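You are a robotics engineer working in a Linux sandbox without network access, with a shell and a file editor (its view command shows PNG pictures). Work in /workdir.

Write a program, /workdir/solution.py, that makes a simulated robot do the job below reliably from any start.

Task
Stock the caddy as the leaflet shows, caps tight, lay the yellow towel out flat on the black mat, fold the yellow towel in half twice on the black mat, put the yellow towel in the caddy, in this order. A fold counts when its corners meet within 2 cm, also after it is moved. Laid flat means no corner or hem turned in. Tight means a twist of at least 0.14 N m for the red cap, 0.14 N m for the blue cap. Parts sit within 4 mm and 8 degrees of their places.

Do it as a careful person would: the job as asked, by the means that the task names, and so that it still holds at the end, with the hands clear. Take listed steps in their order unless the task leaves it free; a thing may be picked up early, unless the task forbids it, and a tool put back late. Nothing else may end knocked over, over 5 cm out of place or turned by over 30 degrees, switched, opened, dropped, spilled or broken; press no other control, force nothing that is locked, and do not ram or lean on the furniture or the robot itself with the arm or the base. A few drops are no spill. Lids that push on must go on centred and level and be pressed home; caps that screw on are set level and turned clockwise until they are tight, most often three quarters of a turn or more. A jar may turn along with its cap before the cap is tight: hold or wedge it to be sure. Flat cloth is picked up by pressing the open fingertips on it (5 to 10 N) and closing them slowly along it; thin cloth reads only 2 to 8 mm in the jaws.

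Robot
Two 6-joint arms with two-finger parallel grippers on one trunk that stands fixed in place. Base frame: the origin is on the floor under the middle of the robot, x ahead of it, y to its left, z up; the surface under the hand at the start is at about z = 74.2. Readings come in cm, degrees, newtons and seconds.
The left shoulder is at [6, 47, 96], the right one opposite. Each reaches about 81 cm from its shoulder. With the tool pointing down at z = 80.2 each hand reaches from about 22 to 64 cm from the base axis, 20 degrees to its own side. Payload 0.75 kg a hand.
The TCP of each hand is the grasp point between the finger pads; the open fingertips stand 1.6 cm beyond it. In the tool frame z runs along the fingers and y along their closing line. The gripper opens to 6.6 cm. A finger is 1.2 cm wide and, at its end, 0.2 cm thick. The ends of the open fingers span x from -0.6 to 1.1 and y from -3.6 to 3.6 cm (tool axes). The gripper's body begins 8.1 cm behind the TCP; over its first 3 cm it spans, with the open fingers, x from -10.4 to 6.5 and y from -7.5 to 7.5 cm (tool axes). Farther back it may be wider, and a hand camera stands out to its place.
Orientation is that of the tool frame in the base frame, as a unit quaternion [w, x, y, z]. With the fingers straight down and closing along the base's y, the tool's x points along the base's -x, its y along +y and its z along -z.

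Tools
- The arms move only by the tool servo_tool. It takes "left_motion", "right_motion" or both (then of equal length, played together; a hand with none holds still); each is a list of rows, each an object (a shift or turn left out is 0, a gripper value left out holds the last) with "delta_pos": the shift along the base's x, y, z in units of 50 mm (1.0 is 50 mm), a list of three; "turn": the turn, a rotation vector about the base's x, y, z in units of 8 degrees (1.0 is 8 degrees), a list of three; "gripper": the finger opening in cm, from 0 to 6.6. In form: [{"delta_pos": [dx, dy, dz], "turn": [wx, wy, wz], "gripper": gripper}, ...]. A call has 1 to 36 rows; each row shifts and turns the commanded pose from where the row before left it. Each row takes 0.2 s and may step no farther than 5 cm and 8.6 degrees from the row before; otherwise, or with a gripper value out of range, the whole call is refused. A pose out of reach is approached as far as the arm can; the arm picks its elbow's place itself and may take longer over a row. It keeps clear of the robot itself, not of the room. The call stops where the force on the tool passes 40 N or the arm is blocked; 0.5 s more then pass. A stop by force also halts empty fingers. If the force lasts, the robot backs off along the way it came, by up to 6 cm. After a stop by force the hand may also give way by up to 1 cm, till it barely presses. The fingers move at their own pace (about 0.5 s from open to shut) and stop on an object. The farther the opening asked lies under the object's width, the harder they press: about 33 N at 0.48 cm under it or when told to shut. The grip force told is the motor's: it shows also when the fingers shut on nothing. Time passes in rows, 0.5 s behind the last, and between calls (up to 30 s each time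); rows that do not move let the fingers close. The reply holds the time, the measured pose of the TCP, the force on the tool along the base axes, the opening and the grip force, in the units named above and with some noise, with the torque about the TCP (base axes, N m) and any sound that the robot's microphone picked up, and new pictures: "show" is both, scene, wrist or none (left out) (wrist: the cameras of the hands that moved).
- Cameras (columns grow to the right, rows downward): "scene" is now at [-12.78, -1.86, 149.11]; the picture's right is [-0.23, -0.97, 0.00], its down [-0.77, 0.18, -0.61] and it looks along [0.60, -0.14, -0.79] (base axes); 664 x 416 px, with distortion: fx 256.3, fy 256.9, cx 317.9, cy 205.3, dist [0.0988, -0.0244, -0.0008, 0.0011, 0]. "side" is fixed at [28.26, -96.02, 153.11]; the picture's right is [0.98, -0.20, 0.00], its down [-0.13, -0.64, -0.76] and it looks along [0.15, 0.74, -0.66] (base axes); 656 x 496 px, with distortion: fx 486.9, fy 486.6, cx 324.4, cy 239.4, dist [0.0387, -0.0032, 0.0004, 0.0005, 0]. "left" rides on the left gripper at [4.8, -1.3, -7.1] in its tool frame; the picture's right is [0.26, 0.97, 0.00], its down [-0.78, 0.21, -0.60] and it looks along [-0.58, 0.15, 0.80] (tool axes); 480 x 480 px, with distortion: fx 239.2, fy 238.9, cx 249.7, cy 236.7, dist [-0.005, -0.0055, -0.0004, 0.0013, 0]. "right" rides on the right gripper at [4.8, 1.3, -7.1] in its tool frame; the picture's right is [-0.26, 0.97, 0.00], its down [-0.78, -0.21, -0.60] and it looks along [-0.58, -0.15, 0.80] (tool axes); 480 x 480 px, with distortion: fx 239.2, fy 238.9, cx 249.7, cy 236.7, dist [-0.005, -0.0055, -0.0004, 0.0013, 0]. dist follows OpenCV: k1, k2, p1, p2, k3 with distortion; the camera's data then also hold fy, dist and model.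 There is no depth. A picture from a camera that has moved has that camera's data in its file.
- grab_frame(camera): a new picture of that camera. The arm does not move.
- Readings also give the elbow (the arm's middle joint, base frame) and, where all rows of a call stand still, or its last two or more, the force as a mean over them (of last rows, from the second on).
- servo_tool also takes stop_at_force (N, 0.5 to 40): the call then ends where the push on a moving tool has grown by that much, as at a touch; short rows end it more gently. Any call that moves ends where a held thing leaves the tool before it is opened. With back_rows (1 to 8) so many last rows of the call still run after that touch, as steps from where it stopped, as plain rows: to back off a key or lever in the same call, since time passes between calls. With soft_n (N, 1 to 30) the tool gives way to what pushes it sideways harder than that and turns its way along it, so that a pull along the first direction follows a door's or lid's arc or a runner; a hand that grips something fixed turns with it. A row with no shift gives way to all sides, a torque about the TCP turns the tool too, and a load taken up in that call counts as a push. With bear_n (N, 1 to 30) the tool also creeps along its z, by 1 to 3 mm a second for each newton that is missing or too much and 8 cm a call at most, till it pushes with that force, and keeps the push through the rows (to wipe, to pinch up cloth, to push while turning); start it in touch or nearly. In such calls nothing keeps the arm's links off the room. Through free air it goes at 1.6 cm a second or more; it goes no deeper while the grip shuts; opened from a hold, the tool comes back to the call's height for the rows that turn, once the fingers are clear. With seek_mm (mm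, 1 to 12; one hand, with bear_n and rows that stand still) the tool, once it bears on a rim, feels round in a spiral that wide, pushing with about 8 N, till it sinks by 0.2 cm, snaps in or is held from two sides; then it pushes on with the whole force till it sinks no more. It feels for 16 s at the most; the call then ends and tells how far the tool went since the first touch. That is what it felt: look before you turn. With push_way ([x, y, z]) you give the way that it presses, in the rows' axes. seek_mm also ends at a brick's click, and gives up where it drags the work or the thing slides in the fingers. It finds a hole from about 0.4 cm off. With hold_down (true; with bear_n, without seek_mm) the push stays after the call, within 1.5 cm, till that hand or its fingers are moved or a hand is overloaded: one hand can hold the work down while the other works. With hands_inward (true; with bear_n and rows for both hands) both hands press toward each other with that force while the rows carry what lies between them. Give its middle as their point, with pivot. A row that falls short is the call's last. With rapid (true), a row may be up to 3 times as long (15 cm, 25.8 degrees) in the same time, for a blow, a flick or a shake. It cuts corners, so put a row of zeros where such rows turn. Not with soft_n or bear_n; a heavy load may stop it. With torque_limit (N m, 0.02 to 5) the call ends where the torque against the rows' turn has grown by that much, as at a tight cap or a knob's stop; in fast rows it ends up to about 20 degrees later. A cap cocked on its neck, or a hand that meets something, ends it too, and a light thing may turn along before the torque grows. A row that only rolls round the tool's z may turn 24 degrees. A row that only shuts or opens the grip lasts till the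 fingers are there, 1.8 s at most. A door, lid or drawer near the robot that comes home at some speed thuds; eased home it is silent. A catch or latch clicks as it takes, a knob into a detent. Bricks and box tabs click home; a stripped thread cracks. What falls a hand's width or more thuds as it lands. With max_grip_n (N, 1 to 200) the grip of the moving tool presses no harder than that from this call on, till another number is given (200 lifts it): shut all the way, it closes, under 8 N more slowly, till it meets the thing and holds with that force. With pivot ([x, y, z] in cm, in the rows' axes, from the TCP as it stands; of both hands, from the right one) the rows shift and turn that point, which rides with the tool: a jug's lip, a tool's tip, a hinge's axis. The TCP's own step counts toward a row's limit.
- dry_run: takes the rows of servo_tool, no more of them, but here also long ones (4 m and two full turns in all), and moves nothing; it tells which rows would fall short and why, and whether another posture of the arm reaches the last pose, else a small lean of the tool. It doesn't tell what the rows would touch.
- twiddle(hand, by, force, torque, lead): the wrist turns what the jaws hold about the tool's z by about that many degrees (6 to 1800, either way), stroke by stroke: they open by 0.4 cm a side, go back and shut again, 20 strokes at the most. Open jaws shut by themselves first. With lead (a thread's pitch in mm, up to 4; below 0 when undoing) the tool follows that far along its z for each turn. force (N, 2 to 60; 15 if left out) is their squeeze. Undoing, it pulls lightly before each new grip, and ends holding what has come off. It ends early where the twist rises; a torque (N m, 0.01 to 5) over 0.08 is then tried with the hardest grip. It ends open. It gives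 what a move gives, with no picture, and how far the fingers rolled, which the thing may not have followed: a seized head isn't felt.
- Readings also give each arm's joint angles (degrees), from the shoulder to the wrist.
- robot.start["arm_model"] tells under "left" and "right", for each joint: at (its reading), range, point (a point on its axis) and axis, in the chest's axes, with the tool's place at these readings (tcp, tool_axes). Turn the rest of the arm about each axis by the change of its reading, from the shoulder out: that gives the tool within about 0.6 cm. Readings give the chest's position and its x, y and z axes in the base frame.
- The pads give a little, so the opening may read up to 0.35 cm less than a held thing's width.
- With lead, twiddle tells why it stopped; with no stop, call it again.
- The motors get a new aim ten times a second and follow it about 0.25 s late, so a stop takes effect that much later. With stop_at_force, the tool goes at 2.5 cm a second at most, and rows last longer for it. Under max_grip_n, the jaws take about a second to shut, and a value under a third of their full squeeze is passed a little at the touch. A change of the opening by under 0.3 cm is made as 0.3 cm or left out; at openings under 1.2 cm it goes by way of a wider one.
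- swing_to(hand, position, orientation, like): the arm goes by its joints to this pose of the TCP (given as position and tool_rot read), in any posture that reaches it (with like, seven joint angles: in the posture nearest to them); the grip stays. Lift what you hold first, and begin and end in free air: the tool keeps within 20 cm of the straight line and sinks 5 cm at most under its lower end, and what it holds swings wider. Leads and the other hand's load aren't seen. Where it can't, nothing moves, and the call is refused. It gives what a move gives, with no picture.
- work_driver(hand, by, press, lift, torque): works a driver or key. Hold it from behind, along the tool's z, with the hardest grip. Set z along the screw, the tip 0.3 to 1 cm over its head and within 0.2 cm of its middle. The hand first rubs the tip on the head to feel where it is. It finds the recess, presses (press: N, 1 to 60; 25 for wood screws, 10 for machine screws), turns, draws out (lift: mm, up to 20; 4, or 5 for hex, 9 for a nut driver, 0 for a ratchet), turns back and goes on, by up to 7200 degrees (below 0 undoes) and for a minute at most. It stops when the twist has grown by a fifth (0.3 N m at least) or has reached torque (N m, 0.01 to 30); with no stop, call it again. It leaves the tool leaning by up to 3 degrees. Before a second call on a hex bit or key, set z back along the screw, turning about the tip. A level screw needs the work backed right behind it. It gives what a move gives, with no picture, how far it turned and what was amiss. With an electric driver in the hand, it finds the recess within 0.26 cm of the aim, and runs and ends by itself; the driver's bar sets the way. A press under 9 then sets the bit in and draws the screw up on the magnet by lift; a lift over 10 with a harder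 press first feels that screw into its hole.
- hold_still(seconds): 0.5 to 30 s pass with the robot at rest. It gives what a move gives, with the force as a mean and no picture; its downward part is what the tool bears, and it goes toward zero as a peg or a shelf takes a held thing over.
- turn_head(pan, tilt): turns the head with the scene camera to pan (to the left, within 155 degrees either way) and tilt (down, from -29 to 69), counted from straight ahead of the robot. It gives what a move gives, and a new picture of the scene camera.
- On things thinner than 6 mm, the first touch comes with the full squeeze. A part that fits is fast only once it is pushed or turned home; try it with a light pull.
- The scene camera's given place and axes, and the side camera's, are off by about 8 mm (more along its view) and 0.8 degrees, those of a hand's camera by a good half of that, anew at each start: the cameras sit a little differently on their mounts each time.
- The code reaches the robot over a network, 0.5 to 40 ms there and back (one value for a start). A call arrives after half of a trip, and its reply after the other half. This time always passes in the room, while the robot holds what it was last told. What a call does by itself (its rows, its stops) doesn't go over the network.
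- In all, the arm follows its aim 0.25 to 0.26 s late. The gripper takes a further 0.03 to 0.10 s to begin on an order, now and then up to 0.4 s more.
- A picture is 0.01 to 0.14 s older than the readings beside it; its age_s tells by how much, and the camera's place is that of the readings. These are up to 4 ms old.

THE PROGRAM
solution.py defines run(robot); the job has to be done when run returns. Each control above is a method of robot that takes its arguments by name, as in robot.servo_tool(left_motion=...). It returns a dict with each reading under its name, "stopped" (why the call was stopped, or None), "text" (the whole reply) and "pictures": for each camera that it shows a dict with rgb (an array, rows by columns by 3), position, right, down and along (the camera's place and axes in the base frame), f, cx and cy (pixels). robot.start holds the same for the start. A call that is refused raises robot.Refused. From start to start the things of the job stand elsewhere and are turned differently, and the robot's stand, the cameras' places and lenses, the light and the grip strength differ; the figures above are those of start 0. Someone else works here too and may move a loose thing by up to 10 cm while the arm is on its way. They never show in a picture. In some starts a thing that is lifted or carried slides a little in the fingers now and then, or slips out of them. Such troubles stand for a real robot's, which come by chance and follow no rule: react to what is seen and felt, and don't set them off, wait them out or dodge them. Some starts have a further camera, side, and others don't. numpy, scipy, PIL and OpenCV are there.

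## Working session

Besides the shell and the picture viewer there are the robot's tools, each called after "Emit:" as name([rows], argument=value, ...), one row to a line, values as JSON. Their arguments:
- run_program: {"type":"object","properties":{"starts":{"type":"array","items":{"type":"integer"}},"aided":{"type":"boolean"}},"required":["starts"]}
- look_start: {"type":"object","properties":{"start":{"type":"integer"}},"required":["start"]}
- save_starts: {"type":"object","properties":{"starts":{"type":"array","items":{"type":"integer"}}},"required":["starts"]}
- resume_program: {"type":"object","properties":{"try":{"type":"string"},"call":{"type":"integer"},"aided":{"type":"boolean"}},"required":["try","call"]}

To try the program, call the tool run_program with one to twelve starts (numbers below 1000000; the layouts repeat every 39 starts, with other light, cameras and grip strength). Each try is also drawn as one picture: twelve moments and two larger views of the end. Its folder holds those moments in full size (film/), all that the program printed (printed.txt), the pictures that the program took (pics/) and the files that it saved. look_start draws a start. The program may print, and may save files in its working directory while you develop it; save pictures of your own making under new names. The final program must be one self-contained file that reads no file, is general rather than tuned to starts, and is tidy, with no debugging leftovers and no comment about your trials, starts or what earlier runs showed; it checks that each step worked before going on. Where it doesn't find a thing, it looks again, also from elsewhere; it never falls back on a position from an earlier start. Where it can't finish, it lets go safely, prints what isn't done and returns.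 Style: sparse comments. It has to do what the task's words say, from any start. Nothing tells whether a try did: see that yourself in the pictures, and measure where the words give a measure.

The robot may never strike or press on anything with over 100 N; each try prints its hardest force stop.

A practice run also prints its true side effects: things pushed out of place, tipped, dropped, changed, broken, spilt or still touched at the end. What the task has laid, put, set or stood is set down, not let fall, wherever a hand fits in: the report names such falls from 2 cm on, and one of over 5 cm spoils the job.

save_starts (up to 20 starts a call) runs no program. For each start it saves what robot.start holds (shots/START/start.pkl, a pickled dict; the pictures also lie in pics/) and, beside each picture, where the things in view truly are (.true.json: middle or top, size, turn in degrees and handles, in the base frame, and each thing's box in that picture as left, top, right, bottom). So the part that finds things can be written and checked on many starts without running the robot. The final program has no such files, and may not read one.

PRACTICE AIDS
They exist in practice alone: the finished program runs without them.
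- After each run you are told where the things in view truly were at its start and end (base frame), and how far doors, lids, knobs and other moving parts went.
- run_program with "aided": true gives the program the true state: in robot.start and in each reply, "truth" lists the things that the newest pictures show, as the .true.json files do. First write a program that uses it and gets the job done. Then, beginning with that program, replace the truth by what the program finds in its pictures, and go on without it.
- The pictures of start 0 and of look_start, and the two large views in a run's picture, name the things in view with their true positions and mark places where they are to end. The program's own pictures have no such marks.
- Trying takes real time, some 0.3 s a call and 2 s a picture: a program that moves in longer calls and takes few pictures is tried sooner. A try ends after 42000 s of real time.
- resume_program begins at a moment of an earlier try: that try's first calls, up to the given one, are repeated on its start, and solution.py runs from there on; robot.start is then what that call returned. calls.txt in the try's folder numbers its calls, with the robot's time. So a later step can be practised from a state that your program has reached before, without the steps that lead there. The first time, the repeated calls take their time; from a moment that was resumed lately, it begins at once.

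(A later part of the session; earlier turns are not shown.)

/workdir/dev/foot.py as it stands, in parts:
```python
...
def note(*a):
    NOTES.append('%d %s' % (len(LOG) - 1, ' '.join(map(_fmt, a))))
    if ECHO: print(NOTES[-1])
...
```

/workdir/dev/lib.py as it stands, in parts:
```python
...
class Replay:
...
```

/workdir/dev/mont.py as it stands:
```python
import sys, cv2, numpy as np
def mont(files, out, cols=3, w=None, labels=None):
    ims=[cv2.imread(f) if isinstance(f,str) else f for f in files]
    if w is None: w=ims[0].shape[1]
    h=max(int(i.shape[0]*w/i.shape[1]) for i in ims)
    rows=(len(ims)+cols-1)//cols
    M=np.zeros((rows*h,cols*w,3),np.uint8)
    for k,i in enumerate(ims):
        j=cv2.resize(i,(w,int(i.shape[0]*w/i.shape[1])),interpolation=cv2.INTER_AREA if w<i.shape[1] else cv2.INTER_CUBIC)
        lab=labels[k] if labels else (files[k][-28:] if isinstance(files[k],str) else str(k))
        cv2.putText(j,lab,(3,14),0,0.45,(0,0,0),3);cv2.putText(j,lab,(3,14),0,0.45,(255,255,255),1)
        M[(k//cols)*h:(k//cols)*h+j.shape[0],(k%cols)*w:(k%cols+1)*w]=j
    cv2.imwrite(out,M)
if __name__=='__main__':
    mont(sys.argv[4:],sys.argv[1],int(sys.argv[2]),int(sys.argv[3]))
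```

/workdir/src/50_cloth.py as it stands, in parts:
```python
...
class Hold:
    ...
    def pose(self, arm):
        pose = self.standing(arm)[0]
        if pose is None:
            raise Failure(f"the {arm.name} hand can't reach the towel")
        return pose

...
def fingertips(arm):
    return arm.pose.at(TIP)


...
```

Emit:
resume_program(try="010_start10", call=362, aided=true)

```text
start 10: the program ran to its end; ended at 537 s after 41 calls; force stops 1, the hardest at 40 N; side effects: wj towel is still touched; picture: runs/015_start10/film.png
truly, at the start (base frame, cm): red sample bottle middle [35.8, 30.6, 78.3], turned -122.0 degrees; blue sample bottle middle [26.2, 40.3, 78.3], turned 93.0 degrees; red cap middle [39.5, 40.9, 74.8], turned 38.0 degrees; blue cap middle [34.9, 22.8, 74.8], turned 152.0 degrees; yellow towel middle [56.1, 29.8, 76.0], its own corners [[50.7, 27.7, 74.1], [54.9, 18.0, 74.1], [56.7, 20.4, 75.0], [50.5, 41.0, 74.1]], 20% lying open; black mat top [44.5, -8.0, 74.2], turned -90.0 degrees; caddy top [38.0, -44.5, 74.4], turned -90.0 degrees
truly, at the end (base frame, cm): red sample bottle middle [52.7, -38.7, 78.7], turned 128.0 degrees; blue sample bottle middle [52.7, -50.3, 78.7], turned -71.0 degrees; red cap middle [52.7, -38.7, 82.8], turned -138.0 degrees; blue cap middle [52.7, -50.3, 82.9], turned 39.0 degrees; yellow towel middle [41.6, -9.3, 74.7], its own corners [[25.9, -13.0, 74.3], [28.5, -13.5, 74.5], [58.0, -15.0, 74.7], [56.5, -17.2, 74.3]], 44% lying open; black mat top [44.5, -8.0, 74.2], turned -90.0 degrees; caddy top [38.1, -44.5, 74.4], turned -90.0 degrees; caddy middle [41.6, -44.5, 75.8], turned -90.0 degrees
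ions)
           ~~~~~~~~~~~~^^^^^^^^^^^^^^^^^
  File "solution.py", line 522, in command
    raise Failure(reply["stopped"])
<run_path>.Failure: stopped in row 1 (left hand): the force on the tool passed its limit at 40 N (the readings are from after the stop) (hand on the other arm); the commanded pose is now the measured one
```

```bash
cd /workdir; ls runs | tail -2; cut -c1-200 runs/015_start10/notes.txt
```

```text
014_start10
015_start10
1 @survey 1071.62 open 0.97 top 75.8 own [[56.9,5.1,74.9],[24.9,4.1,74.3],[27.3,-27.5,74.4],[57.3,-27.0,74.9]]
3 find [-0.30 -0.20 0.00] 1.22 103.46
4 find [-0.70 -0.60 0.00] 4.10 102.06
8 at [0.01 -0.11 -0.55] [0.02 -0.04 -0.40] 0 0
9 pressed 1.30 [-0.11 -0.05 -0.20] [-0.01 -0.04 -0.20]
10 shut 3.60 [-0.43 0.11 -0.19] [-0.20 -0.06 -0.23] 0.18 0.22 None
11 @shut left open 0.94 top 75.9 own [[56.3,4.8,74.8],[26.3,2.9,74.3],[27.6,-27.3,74.4],[56.2,-27.1,74.8]]
12 @shut right open 0.94 top 75.9 own [[56.3,4.8,74.8],[26.3,2.9,74.3],[27.6,-27.3,74.4],[56.2,-27.1,74.8]]
13 led [26.41 2.79 75.69] [27.95 -26.53 76.93] 0.18 0.22
14 led [27.92 -16.84 107.01] [56.59 -17.03 107.04] 0.18 0.22
16 @hang  open 0.1 top 108.8 own [[26.2,-13.4,77.2],[27.7,-16.8,106.9],[57.2,-16.7,107.2],[57.9,-16.4,78.2]]
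17 led [27.53 4.78 84.79] [55.94 4.18 85.23] 0.18 0.22
19 @laid  open 0.66 top 86.2 own [[25.9,-12.9,74.3],[26.9,5.0,84.6],[56.3,4.4,85.4],[57.6,-15.6,74.8]]
20 led [27.64 -5.01 80.27] [56.06 -5.41 80.64] 0.18 0.22
22 @over  open 0.54 top 81.7 own [[25.9,-12.9,74.3],[27.2,-4.9,80.1],[56.5,-5.1,80.7],[57.6,-15.6,74.8]]
23 find [1.00 -1.10 0.00] 40.03 32.09
23 end [26.59 -15.60 74.40] [2.14 2.30 0.00] [28.73 -13.30 74.40]
24 find [1.70 -1.70 0.00] -0.65 86.72
24 end [58.97 -16.20 74.40] [-1.14 2.31 0.00] [57.83 -13.89 74.40]
24 apart 28.40 29.10
25 led [28.73 -12.83 75.33] [57.65 -13.95 75.46] 0.18 0.22
27 @down left open 0.42 top 77.4 own [[25.9,-12.9,74.3],[28.5,-13.3,74.8],[58.4,-13.5,75.0],[57.2,-16.4,75.0]]
28 @down right open 0.42 top 77.4 own [[25.9,-12.9,74.3],[28.5,-13.3,74.8],[58.4,-13.5,74.9],[57.2,-16.4,75.0]]
29 open [0.04 -0.11 0.02] [-0.00 0.03 0.01]
31 @freed left open 0.44 top 77.0 own [[25.9,-12.9,74.3],[28.1,-13.8,74.8],[58.0,-15.0,74.7],[56.5,-17.2,74.3]]
32 @freed right open 0.44 top 77.0 own [[25.9,-12.9,74.3],[28.1,-13.8,74.8],[58.0,-15.0,74.7],[56.5,-17.2,74.3]]
34 @survey 480.19 open 0.44 top 77.0 own [[25.9,-12.9,74.3],[28.1,-13.8,74.8],[58.0,-15.0,74.7],[56.5,-17.2,74.3]]
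34 half [10.78 32.26 13.76 33.58] 0.00
36 find [-0.40 -0.60 0.00] 6.84 101.78
37 find [-0.30 -0.10 0.00] -0.46 98.60
41 EXC Traceback (most recent call last):   File "solution.py", line 1389, in run     _run(_Tap(robot))     ~~~~^^^^^^^^^^^^^   File "solution.py", line 1320, in run     go(rig,mat,Folder(rig,mat,at_h
```

```bash
cd /workdir; cat dev/wv.py; C=4 W=400 python3 dev/wv.py 015_start10 1 15 16 18 19 21 22 23 24 33 34 36 37
```

```text
# usage: wv.py run_start n n n ... : raw pictures of these calls
exec(open('/workdir/dev/lib.py').read())
r=Replay(sys.argv[1]); fs=[];lab=[]
for a in sys.argv[2:]:
    for (n,c),f in r.files.items():
        if n==int(a): fs.append(f); lab.append(f'{n} {c}')
mont(fs,'v/a.png',int(os.environ.get('C',4)),int(os.environ.get('W',400)),lab)
```

View /workdir/v/a.png

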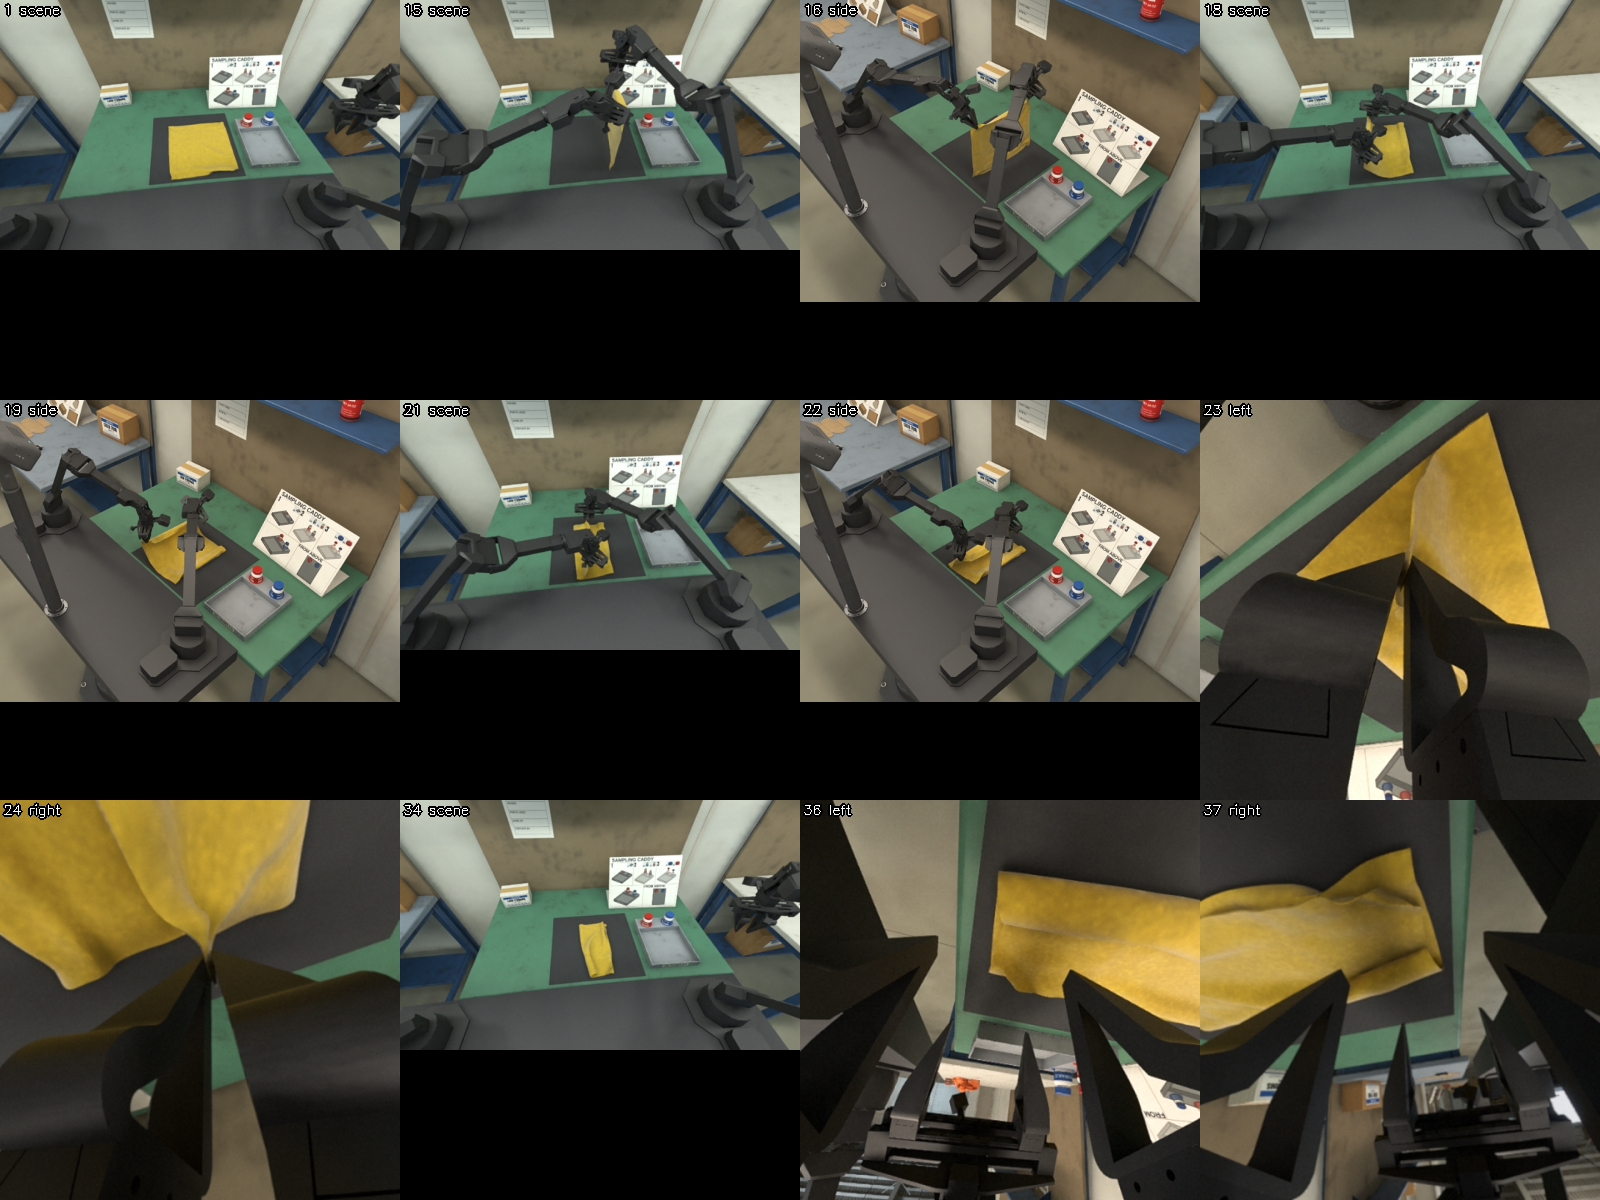

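```bash
cd /workdir; ls runs/015_start10/film runs/015_start10/pics; python3 - <<'EOF'
exec(open('/workdir/dev/lib.py').read())
r=Replay('015_start10')
ims=[]
for n,box in ((16,(230,130,430,330)),(19,(200,170,400,370)),(22,(200,170,400,370)),(15,(270,100,450,320)),(18,(230,140,410,320)),(34,(240,170,400,330))):
    f=[f for (k,c),f in r.files.items() if k==n][0]
    im=cv2.imread(f)[box[1]:box[3],box[0]:box[2]]
    ims.append(cv2.resize(im,(520,520),interpolation=cv2.INTER_CUBIC))
cv2.imwrite('v/a.png',np.vstack([np.hstack(ims[:3]),np.hstack(ims[3:])]))
EOF
```

```text
runs/015_start10/film:
00_492s.png
01_492s.png
02_492s.png
03_492s.png
04_513s.png
05_513s.png
06_517s.png
07_517s.png
08_518s.png
09_529s.png
10_529s.png
11_537s.png

runs/015_start10/pics:
406_scene.json
406_scene.png
407_scene.json
407_scene.png
409_left.json
409_left.png
410_right.json
410_right.png
417_left.json
417_left.png
418_right.json
418_right.png
421_scene.json
421_scene.png
422_side.json
422_side.png
424_scene.json
424_scene.png
425_side.json
425_side.png
427_scene.json
427_scene.png
428_side.json
428_side.png
429_left.json
429_left.png
430_right.json
430_right.png
433_left.json
433_left.png
434_right.json
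434_right.png
437_left.json
437_left.png
438_right.json
438_right.png
440_scene.json
440_scene.png
442_left.json
442_left.png
443_right.json
443_right.png
```

View /workdir/v/a.png

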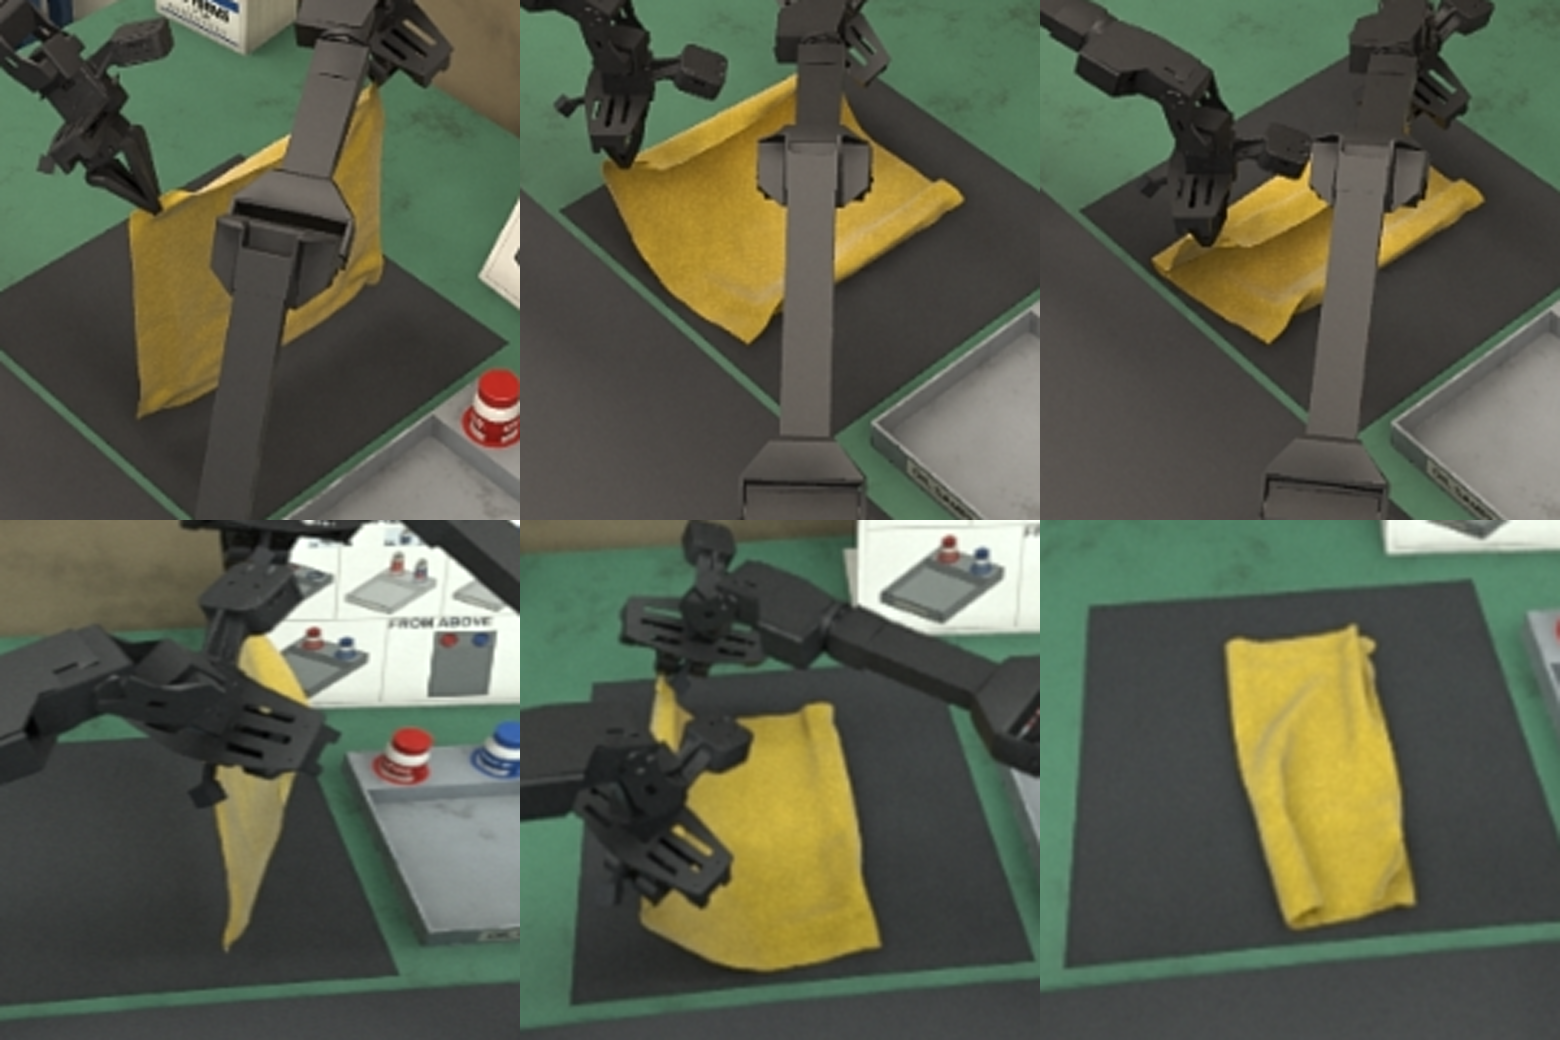

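View /workdir/runs/015_start10/film.png

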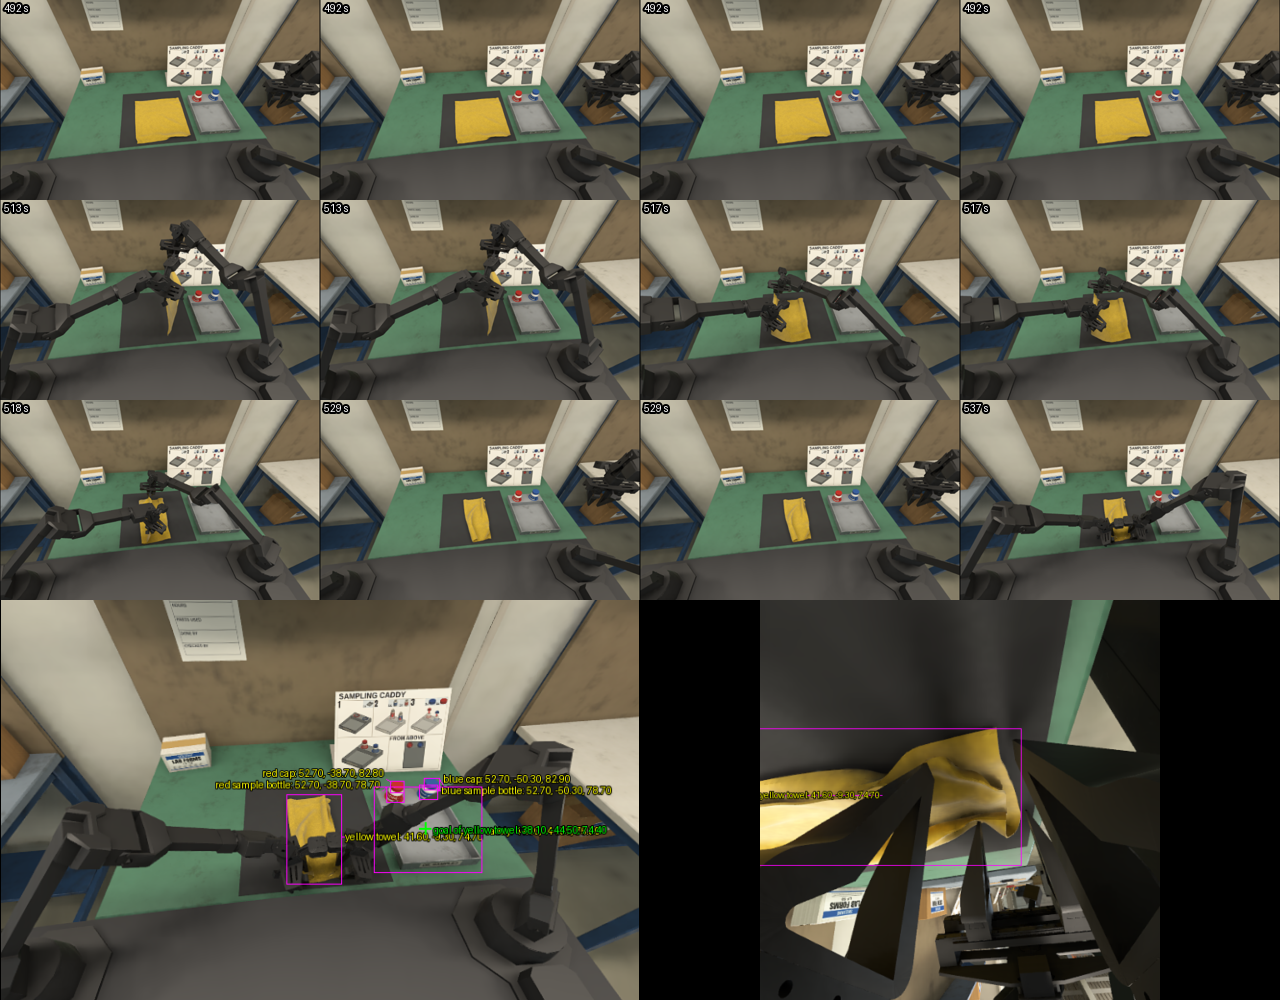

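```bash
cd /workdir
for r in 011 012; do echo == $r; grep -E '@|end|open|half|quarter' runs/${r}_start10/notes.txt | grep -v 'right open' | cut -c1-140 | head -42; done; python3 - <<'EOF'
exec(open('/workdir/dev/lib.py').read())
r=Replay('015_start10')
for n in (35,38,39,40,41):
    r.rig.note(r.log[n]['reply']); print(n,[ (fingertips(a).round(1), a.pose.R[:,2].round(2)) for a in r.rig.arms], r.log[n]['reply']['left_ft_force'])
EOF
```

```text
== 011
1 @survey 1071.38 open 0.97 top 75.8 own [[56.9,5.1,74.9],[24.9,4.1,74.3],[27.3,-27.5,74.4],[57.3,-27.0,74.9]]
9 @shut left open 0.92 top 75.8 own [[54.8,5.9,74.7],[25.8,4.0,74.2],[28.3,-27.5,74.6],[56.9,-26.1,74.7]]
12 @lifted left open 0.9 top 77.8 own [[54.5,5.9,74.7],[25.4,3.8,74.5],[27.9,-27.8,76.6],[56.5,-26.2,74.7]]
15 @over  open 0.53 top 81.1 own [[47.1,5.1,74.7],[37.0,3.4,78.6],[38.9,-27.7,79.9],[48.8,-26.6,74.8]]
20 @down left open 0.46 top 76.2 own [[47.2,5.1,74.3],[45.1,3.3,74.6],[47.6,-26.8,74.9],[48.8,-27.1,74.3]]
22 open [0.27 -0.15 0.07] [0.34 0.02 -0.02]
24 @freed left open 0.51 top 77.0 own [[47.2,5.1,74.3],[46.6,3.7,77.0],[49.7,-27.1,75.7],[48.8,-27.1,74.3]]
27 @survey 572.12 open 0.51 top 77.0 own [[47.2,5.1,74.3],[46.5,3.6,77.0],[49.7,-27.1,75.7],[48.8,-27.1,74.3]]
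27 half [32.51 17.25 30.29 15.13] 0.00
38 @over  open 0.3 top 82.4 own [[45.7,-15.2,79.5],[48.6,-18.5,78.8],[50.3,-26.2,75.5],[48.6,-27.1,74.3]]
44 open [0.02 0.16 0.14]
48 @survey 307.00 open 0.26 top 78.0 own [[45.8,-25.6,78.0],[49.4,-27.6,74.3],[50.9,-26.6,75.4],[48.6,-27.2,74.3]]
48 quarter [14.51 17.00 14.06 18.76] 0.00
== 012
1 @survey 1071.62 open 0.97 top 75.8 own [[56.9,5.1,74.9],[24.9,4.1,74.3],[27.3,-27.5,74.4],[57.3,-27.0,74.9]]
10 @shut left open 0.96 top 75.8 own [[56.5,5.2,74.8],[26.6,3.7,74.3],[28.2,-27.3,74.6],[57.2,-27.0,74.8]]
14 @over  open 0.55 top 80.9 own [[47.8,5.1,74.8],[36.8,4.1,79.6],[38.0,-27.8,80.0],[49.2,-26.6,74.9]]
15 end [49.00 4.40 74.40] [0.95 -1.19 0.00] [46.55 3.21 74.40]
16 end [50.10 -26.70 74.40] [0.72 1.22 0.00] [47.88 -25.48 74.40]
19 @down left open 0.46 top 76.5 own [[47.8,5.1,74.9],[46.0,4.4,74.9],[47.5,-26.6,75.1],[49.3,-27.1,74.3]]
21 open [0.22 -0.16 -0.08] [0.21 0.09 -0.05]
23 @freed left open 0.48 top 77.8 own [[47.9,5.1,74.7],[46.4,4.3,76.3],[47.4,-25.4,77.8],[49.3,-27.1,74.4]]
29 @pat left open 0.48 top 77.3 own [[47.9,5.1,74.3],[46.9,4.6,75.8],[50.2,-25.3,77.3],[49.3,-27.1,74.3]]
32 @patted left open 0.48 top 77.3 own [[47.9,5.1,74.5],[46.6,4.5,76.2],[50.1,-25.3,77.3],[49.3,-27.1,74.4]]
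35 @survey 551.69 open 0.48 top 77.3 own [[47.9,5.1,74.5],[46.6,4.5,76.2],[50.1,-25.3,77.3],[49.3,-27.1,74.4]]
35 half [32.60 16.37 31.54 14.52] 3.65
46 @over  open 0.3 top 79.9 own [[48.0,-17.2,78.0],[47.7,-18.0,79.5],[51.9,-25.5,74.7],[49.3,-27.1,74.4]]
47 end [51.05 -26.55 74.40] [-2.72 -0.90 0.00] [48.13 -24.31 74.40]
52 open [-0.10 0.05 0.03]
63 @survey 302.38 open 0.27 top 78.2 own [[49.3,-23.5,75.6],[49.2,-26.5,74.7],[52.5,-26.1,75.1],[49.3,-27.1,74.3]]
63 quarter [16.16 17.34 15.10 17.77] 5.39
74 @hang  open 0.28 top 81.7 own [[44.2,-38.9,77.4],[42.1,-41.2,77.1],[45.6,-41.3,76.2],[50.1,-26.2,74.4]]
76 @hang  open 0.29 top 79.1 own [[43.9,-48.5,75.9],[41.9,-51.4,75.0],[45.6,-51.0,75.1],[47.0,-31.6,77.7]]
79 open [0.21 -0.11 0.13]
83 @survey 284.19 open 0.29 top 79.1 own [[44.3,-48.4,75.8],[42.6,-51.6,74.6],[45.8,-51.0,74.9],[46.9,-31.6,77.8]]
35 [(array([26.5, -5.6, 80.9]), array([ 0.  , -0.45, -0.89])), (array([ 27.3, -14.6,  81.3]), array([-0.  ,  0.46, -0.89]))] [0.5, -0.9, 3.5]
38 [(array([26.5, -5.6, 80.7]), array([ 0.  , -0.45, -0.89])), (array([ 27.3, -14.6,  81.2]), array([-0.  ,  0.45, -0.89]))] [-0.9, 3.1, 2.5]
39 [(array([26.6, -5.7, 76.7]), array([-0.01, -0.44, -0.9 ])), (array([ 27.5, -14.9,  77.2]), array([ 0.01,  0.46, -0.89]))] [-5.2, 17.1, 1.1]
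40 [(array([26.9, -5.8, 75.1]), array([ 0.  , -0.44, -0.9 ])), (array([ 27.7, -14.9,  75.7]), array([ 0.01,  0.45, -0.89]))] [-4.5, 20.5, -1.2]
41 [(array([26.9, -5.8, 74.7]), array([-0.  , -0.44, -0.9 ])), (array([ 27.7, -14.8,  75. ]), array([ 0.01,  0.46, -0.89]))] [-2.0, 4.1, 4.7]
```

```bash
cd /workdir; C=3 W=520 python3 dev/wv.py 012_start10 11 20 24 30 33 37
```

```text
(no output)
```

View /workdir/v/a.png

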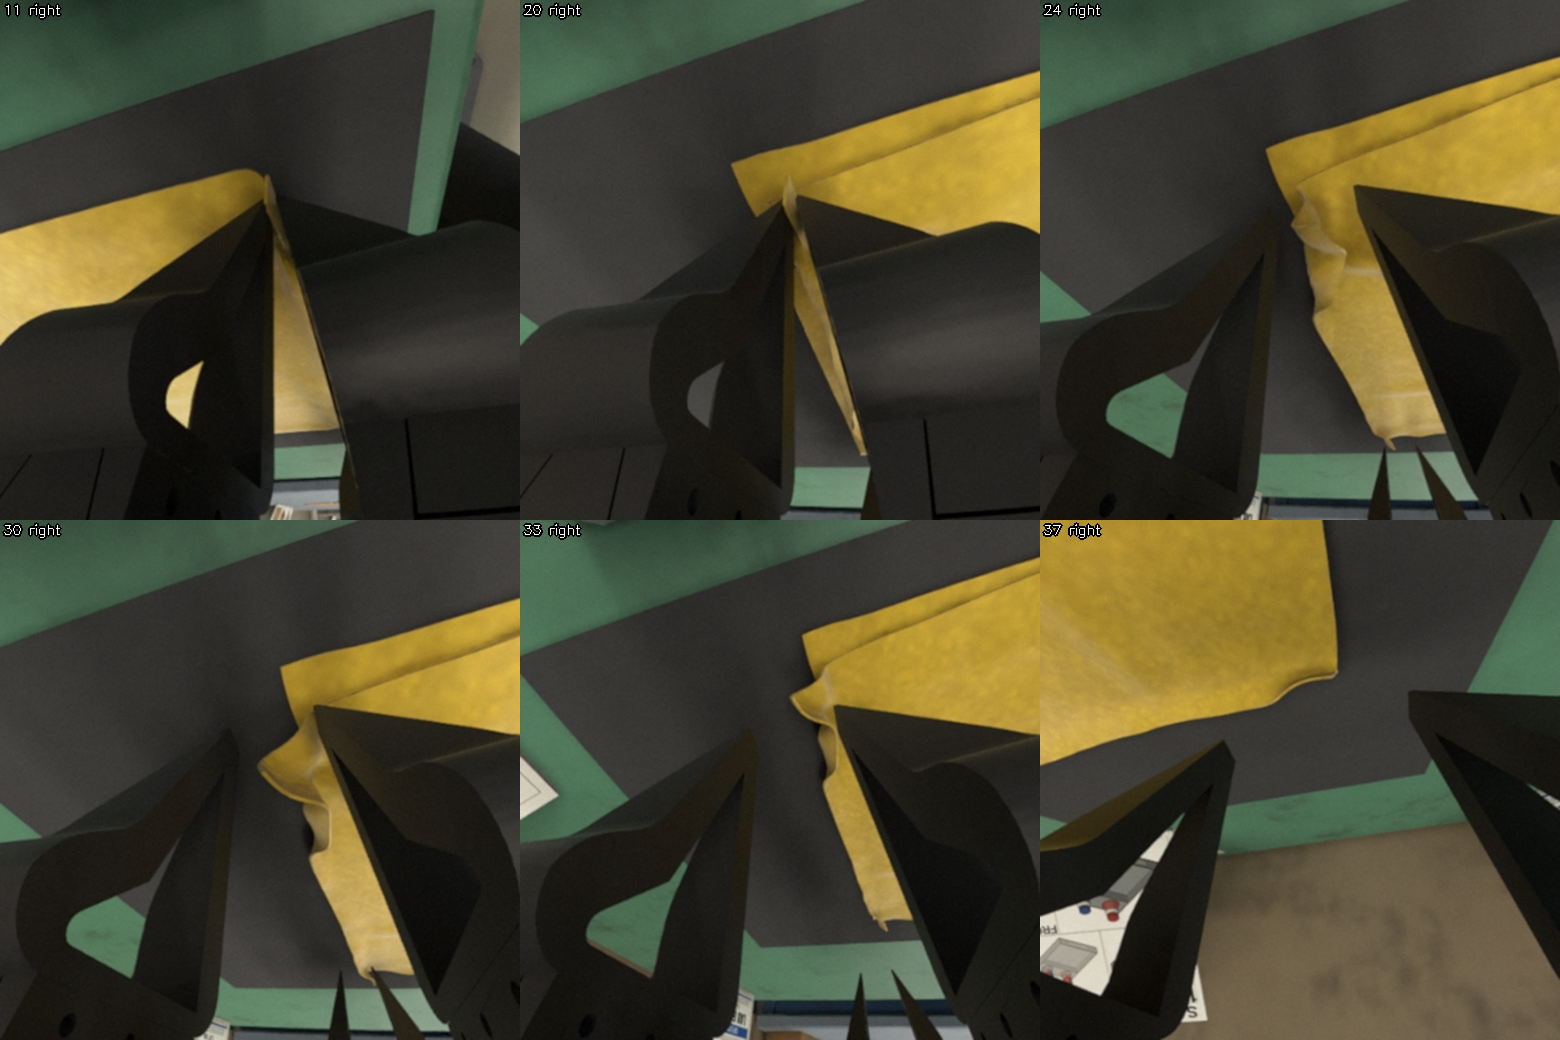

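```bash
cd /workdir; sed -n '/^35 half/,$p' runs/012_start10/notes.txt | cut -c1-170; echo; sed -n '/^27 half/,$p' runs/011_start10/notes.txt | cut -c1-170; echo; cat dev/e3.py; cut -c1-150 runs/014_start10/notes.txt | head -50
```

```text
35 half [32.60 16.37 31.54 14.52] 3.65
37 find [0.80 -0.20 0.00] 0.39 111.50
40 at [0.06 -0.09 -0.69] 19.20
41 pressed 1.30 [-0.19 -0.38 -0.69]
42 shut 8.80 [-0.84 -0.31 -0.71] 0.48 None
43 @shut right open 0.5 top 76.5 own [[47.9,4.8,74.3],[46.3,4.1,76.3],[51.9,-25.5,74.7],[49.3,-27.1,74.4]]
44 led [46.63 3.54 76.59] 0.26
45 led [46.98 -18.29 78.32] 0.26
46 @over  open 0.3 top 79.9 own [[48.0,-17.2,78.0],[47.7,-18.0,79.5],[51.9,-25.5,74.7],[49.3,-27.1,74.4]]
47 find [-1.20 -0.30 0.00] 18.91 96.35
47 end [51.05 -26.55 74.40] [-2.72 -0.90 0.00] [48.13 -24.31 74.40]
48 led [47.62 -23.83 75.05] 0.22
51 @down right open 0.27 top 78.4 own [[48.9,-23.2,75.6],[49.2,-24.5,76.1],[52.5,-26.1,75.1],[49.3,-27.2,74.3]]
52 open [-0.10 0.05 0.03]
54 @freed right open 0.27 top 78.2 own [[49.4,-22.5,75.4],[49.1,-25.6,75.1],[52.5,-26.1,75.0],[49.3,-27.1,74.3]]
55 stroke [-0.09 3.21 2.65]
56 stroke [0.04 1.59 1.78]
57 stroke [0.07 0.50 0.80]
58 pat [0.01 0.47 0.51]
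59 @pat right open 0.27 top 78.3 own [[49.4,-23.3,75.6],[49.6,-26.6,74.4],[52.4,-26.1,75.2],[49.3,-27.2,74.3]]
61 @patted right open 0.27 top 78.2 own [[49.3,-23.5,75.6],[49.2,-26.5,74.7],[52.5,-26.1,75.1],[49.3,-27.1,74.3]]
63 @survey 302.38 open 0.27 top 78.2 own [[49.3,-23.5,75.6],[49.2,-26.5,74.7],[52.5,-26.1,75.1],[49.3,-27.1,74.3]]
63 quarter [16.16 17.34 15.10 17.77] 5.39
65 find [0.00 -0.20 0.00] -3.64 186.62
68 at [-0.09 0.03 -0.61] 0.00
69 pressed 1.30 [-0.15 -0.00 -0.54]
70 shut 5.00 [-0.29 0.05 -0.59] 0.63 None
71 @shut right open 0.27 top 78.9 own [[49.5,-23.9,75.9],[49.2,-26.7,74.5],[52.4,-26.2,75.1],[49.3,-27.2,74.3]]
72 led [44.20 -26.66 76.10] 0.30
73 led [38.22 -39.68 77.95] 0.30
74 @hang  open 0.28 top 81.7 own [[44.2,-38.9,77.4],[42.1,-41.2,77.1],[45.6,-41.3,76.2],[50.1,-26.2,74.4]]
75 led [37.86 -50.16 75.86] 0.30
76 @hang  open 0.29 top 79.1 own [[43.9,-48.5,75.9],[41.9,-51.4,75.0],[45.6,-51.0,75.1],[47.0,-31.6,77.7]]
78 @down right open 0.29 top 79.1 own [[44.3,-48.4,75.7],[42.5,-51.5,74.7],[45.8,-51.0,74.8],[47.0,-31.6,77.8]]
79 open [0.21 -0.11 0.13]
81 @freed right open 0.29 top 79.1 own [[44.3,-48.4,75.8],[42.6,-51.6,74.6],[45.8,-51.0,74.9],[46.9,-31.6,77.8]]
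83 @survey 284.19 open 0.29 top 79.1 own [[44.3,-48.4,75.8],[42.6,-51.6,74.6],[45.8,-51.0,74.9],[46.9,-31.6,77.8]]

27 half [32.51 17.25 30.29 15.13] 0.00
29 find [0.20 0.80 0.00] -0.06 188.58
32 at [0.03 -0.05 -0.60] 9.60
33 shut 3.70 5 [-0.50 -0.42 -0.59] 0.22 None
34 @shut right open 0.48 top 77.3 own [[46.9,5.0,74.5],[48.5,5.5,76.1],[50.2,-26.2,75.5],[48.6,-27.1,74.3]]
35 led [42.81 2.97 75.38] 0.22
36 @lifted right open 0.48 top 77.4 own [[46.0,5.2,74.3],[48.1,5.4,76.2],[50.2,-26.2,75.5],[48.6,-27.1,74.3]]
37 led [42.65 -18.26 78.79] 0.22
38 @over  open 0.3 top 82.4 own [[45.7,-15.2,79.5],[48.6,-18.5,78.8],[50.3,-26.2,75.5],[48.6,-27.1,74.3]]
39 find [0.00 0.00 0.00] -0.16 180.35
40 led [42.65 -26.27 75.31] 0.22
43 @down right open 0.25 top 79.7 own [[45.8,-26.4,76.6],[48.7,-27.5,74.9],[50.7,-26.6,75.5],[48.6,-27.2,74.3]]
44 open [0.02 0.16 0.14]
46 @freed right open 0.26 top 78.0 own [[45.8,-25.6,78.0],[49.4,-27.6,74.3],[50.9,-26.6,75.4],[48.6,-27.2,74.3]]
48 @survey 307.00 open 0.26 top 78.0 own [[45.8,-25.6,78.0],[49.4,-27.6,74.3],[50.9,-26.6,75.4],[48.6,-27.2,74.3]]
48 quarter [14.51 17.00 14.06 18.76] 0.00

def oc():
    return np.array(TRUTH['yellow towel']['own_corners'])
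def go(rig, mat, f):
    left, right = rig.arms; arms = rig.arms
    rig.picture('left')
    Z = {"delta_pos": [0, 0, 0]}
    first = True
    for k, (mode, opens, force, x) in enumerate([('steps', (4.4, 3.4), 6, 41), ('max30', (4.4, 3.4), 6, 36), ('full', (4.4, 3.4), 6, 46), ('plain', (4.4, 3.4), 6, 41), ('tiny', (4.4, 5.4), 9, 36), ('tiny', (4.4, 5.4), 3, 46)]):
        c = oc()
        pts = {left: vec(x, np.interp(x, [c[1][0], c[0][0]], [c[1][1], c[0][1]]) - 1.9, MAT_TOP), right: vec(x, np.interp(x, [c[2][0], c[3][0]], [c[2][1], c[3][1]]) + 1.5, MAT_TOP)}
        goals = {a: a.standing(pts[a], -90 * a.side)[0] for a in arms}
        if first: rig.travel({a: g.raised(4) for a, g in goals.items()}, 88)
        first = False
        rig.play({a: [{"gripper": o}] for a, o in zip(arms, opens)})
        rig.steer({a: g.raised(2.5) for a, g in goals.items()}, step=2.0)
        rig.descend(goals, 1.4, 0.5)
        t0 = LOG[-1]['reply']['clock']; r0 = _time.time()
        rig.press(arms, force, 4)
        def steps(n, extra): return {a: [Z] * 2 + [{**extra, "gripper": float(w)} for w in [*np.linspace(o, 1.3, n + 1)[1:], 0, 0]] for a, o in zip(arms, opens)}
        if mode == 'steps': r = rig.play(steps(5, {}), bear_n=force, push_way=DOWN, max_grip_n=200)
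        if mode == 'tiny': r = rig.play(steps(7, {"delta_pos": [0, 0, -0.002]}), bear_n=force, push_way=DOWN, max_grip_n=200)
        if mode == 'max30': r = rig.play({a: [Z] * 2 + [{"gripper": 0}] * 2 for a in arms}, bear_n=force, push_way=DOWN, max_grip_n=30)
        if mode == 'full': r = rig.play({a: [Z] * 2 + [{"gripper": 0}] * 2 for a in arms}, bear_n=force, push_way=DOWN, max_grip_n=200)
        if mode == 'plain': r = rig.play(steps(5, {}), max_grip_n=200)
        w = [a.width for a in arms]; F = [r[a.name + '_ft_force'][2] for a in arms]; ff = [r[a.name + '_finger_force'] for a in arms]
        dr = [a.pose.to(g)[0] for a, g in goals.items()]
        rig.picture('left'); c1 = oc()
        try: rig.move({a: [g.raised(2.5)] for a, g in goals.items()}, step=1.5)
        except Failure as e: note('stop', e)
        note(mode, opens, force, 't', r['clock'] - t0, 'real', _time.time() - r0, str(r['stopped'])[:30], 'w', vec(*w), vec(*(a.width for a in arms)), 'F', vec(*F), vec(*ff), 'drift', vec(*dr), 'moved(fl nl nr fr)', (c1 - c)[:, 0])
        snap(rig, left, 'lift'); snap(rig, right, 'lift')
        rig.descend(goals, 1.2, 0.5)
        rig.press(arms, 3, 4)
        rig.play({a: [Z] * 2 + [{"delta_pos": [0, 0, -0.002], "gripper": float(w)} for w in np.linspace(1.3, o + 0.8, 7)] + [Z] for a, o in zip(arms, opens)}, bear_n=3, push_way=DOWN, max_grip_n=200)
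        rig.move({a: [g.raised(4)] for a, g in goals.items()}, step=2)
        rig.picture('left'); rig.picture('right')
        note('  ironed', (oc() - c)[:, 0], TRUTH['yellow towel']['lies_open'], TRUTH['yellow towel']['top_z'])
10 steps (4.4, 3.4) 6 t 3.00 real 40.37 stopped in row 4 (right hand): w [3.07 2.48] [3.03 2.41] F [3.10 4.50] [2.10 2.70] drift [0.03 -0.07] moved(fl
11 @lift left open 0.96 top 75.8 own [[56.6,5.2,74.8],[25.2,4.3,74.3],[27.3,-27.6,74.3],[57.1,-27.0,74.9]]
12 @lift right open 0.96 top 75.8 own [[56.6,5.2,74.8],[25.2,4.3,74.3],[27.3,-27.6,74.3],[57.1,-27.0,74.9]]
19   ironed [-0.80 0.70 0.00 -0.10] 0.95 75.80
27 max30 (4.4, 3.4) 6 t 3.40 real 57.57 None w [0.85 0.22] [0.85 0.22] F [10.90 11.10] [30.60 30.80] drift [-0.36 -0.02] moved(fl nl nr fr) [-1.10 1.6
28 @lift left open 0.88 top 76.5 own [[54.6,5.4,74.8],[27.0,4.4,74.3],[27.3,-27.7,74.3],[55.8,-26.7,74.8]]
29 @lift right open 0.88 top 76.5 own [[54.6,5.4,74.8],[27.0,4.4,74.3],[27.3,-27.7,74.3],[55.7,-26.7,74.8]]
35   ironed [-1.60 0.90 0.00 -1.50] 0.88 76.40
43 full (4.4, 3.4) 6 t 3.60 real 56.89 None w [0.22 0.00] [0.22 0.00] F [11.60 9.30] [24.00 21.20] drift [0.01 -0.08] moved(fl nl nr fr) [-1.40 0.00 0
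44 @lift left open 0.86 top 76.3 own [[52.9,5.7,74.6],[26.5,4.2,74.3],[27.3,-27.6,74.3],[55.6,-26.4,75.0]]
45 @lift right open 0.86 top 76.3 own [[52.9,5.7,74.6],[26.5,4.2,74.3],[27.3,-27.6,74.3],[55.6,-26.4,75.0]]
51   ironed [-0.50 0.00 0.00 -0.90] 0.85 76.40
59 plain (4.4, 3.4) 6 t 3.80 real 50.14 stopped in row 4 (right hand): w [3.18 2.41] [3.18 2.66] F [2.30 2.70] [0.40 1.80] drift [-0.24 -0.05] moved(f
60 @lift left open 0.85 top 76.4 own [[54.0,5.3,74.3],[26.5,4.2,74.3],[27.3,-27.6,74.3],[54.4,-26.9,75.0]]
61 @lift right open 0.85 top 76.4 own [[54.0,5.3,74.3],[26.5,4.2,74.3],[27.3,-27.6,74.3],[54.4,-26.9,75.0]]
68   ironed [0.20 0.00 0.00 -0.30] 0.86 76.60
76 tiny (4.4, 5.4) 9 t 4.00 real 55.10 stopped in row 7 (right hand): w [2.07 2.33] [2.04 2.59] F [2.50 1.30] [1.80 1.50] drift [-0.40 -0.34] moved(fl
77 @lift left open 0.84 top 76.9 own [[54.3,5.3,74.4],[27.1,4.6,74.3],[27.4,-27.6,74.3],[54.5,-26.9,74.9]]
78 @lift right open 0.84 top 76.9 own [[54.3,5.3,74.4],[27.1,4.6,74.3],[27.4,-27.6,74.3],[54.5,-26.9,74.9]]
85   ironed [-0.10 -0.70 -0.30 0.00] 0.86 76.70
93 tiny (4.4, 5.4) 3 t 9.00 real 110.11 None w [0.22 0.26] [0.22 0.26] F [6.90 7.60] [31.10 4.00] drift [0.01 -0.25] moved(fl nl nr fr) [-0.60 0.00 0.
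94 @lift left open 0.81 top 76.8 own [[53.1,5.4,74.6],[25.8,3.9,74.3],[27.0,-27.3,74.3],[52.3,-26.6,74.8]]
95 @lift right open 0.81 top 76.8 own [[53.1,5.4,74.6],[25.8,3.9,74.3],[27.0,-27.3,74.3],[52.3,-26.6,74.8]]
101   ironed [-0.90 0.00 0.00 -1.30] 0.81 76.80
```

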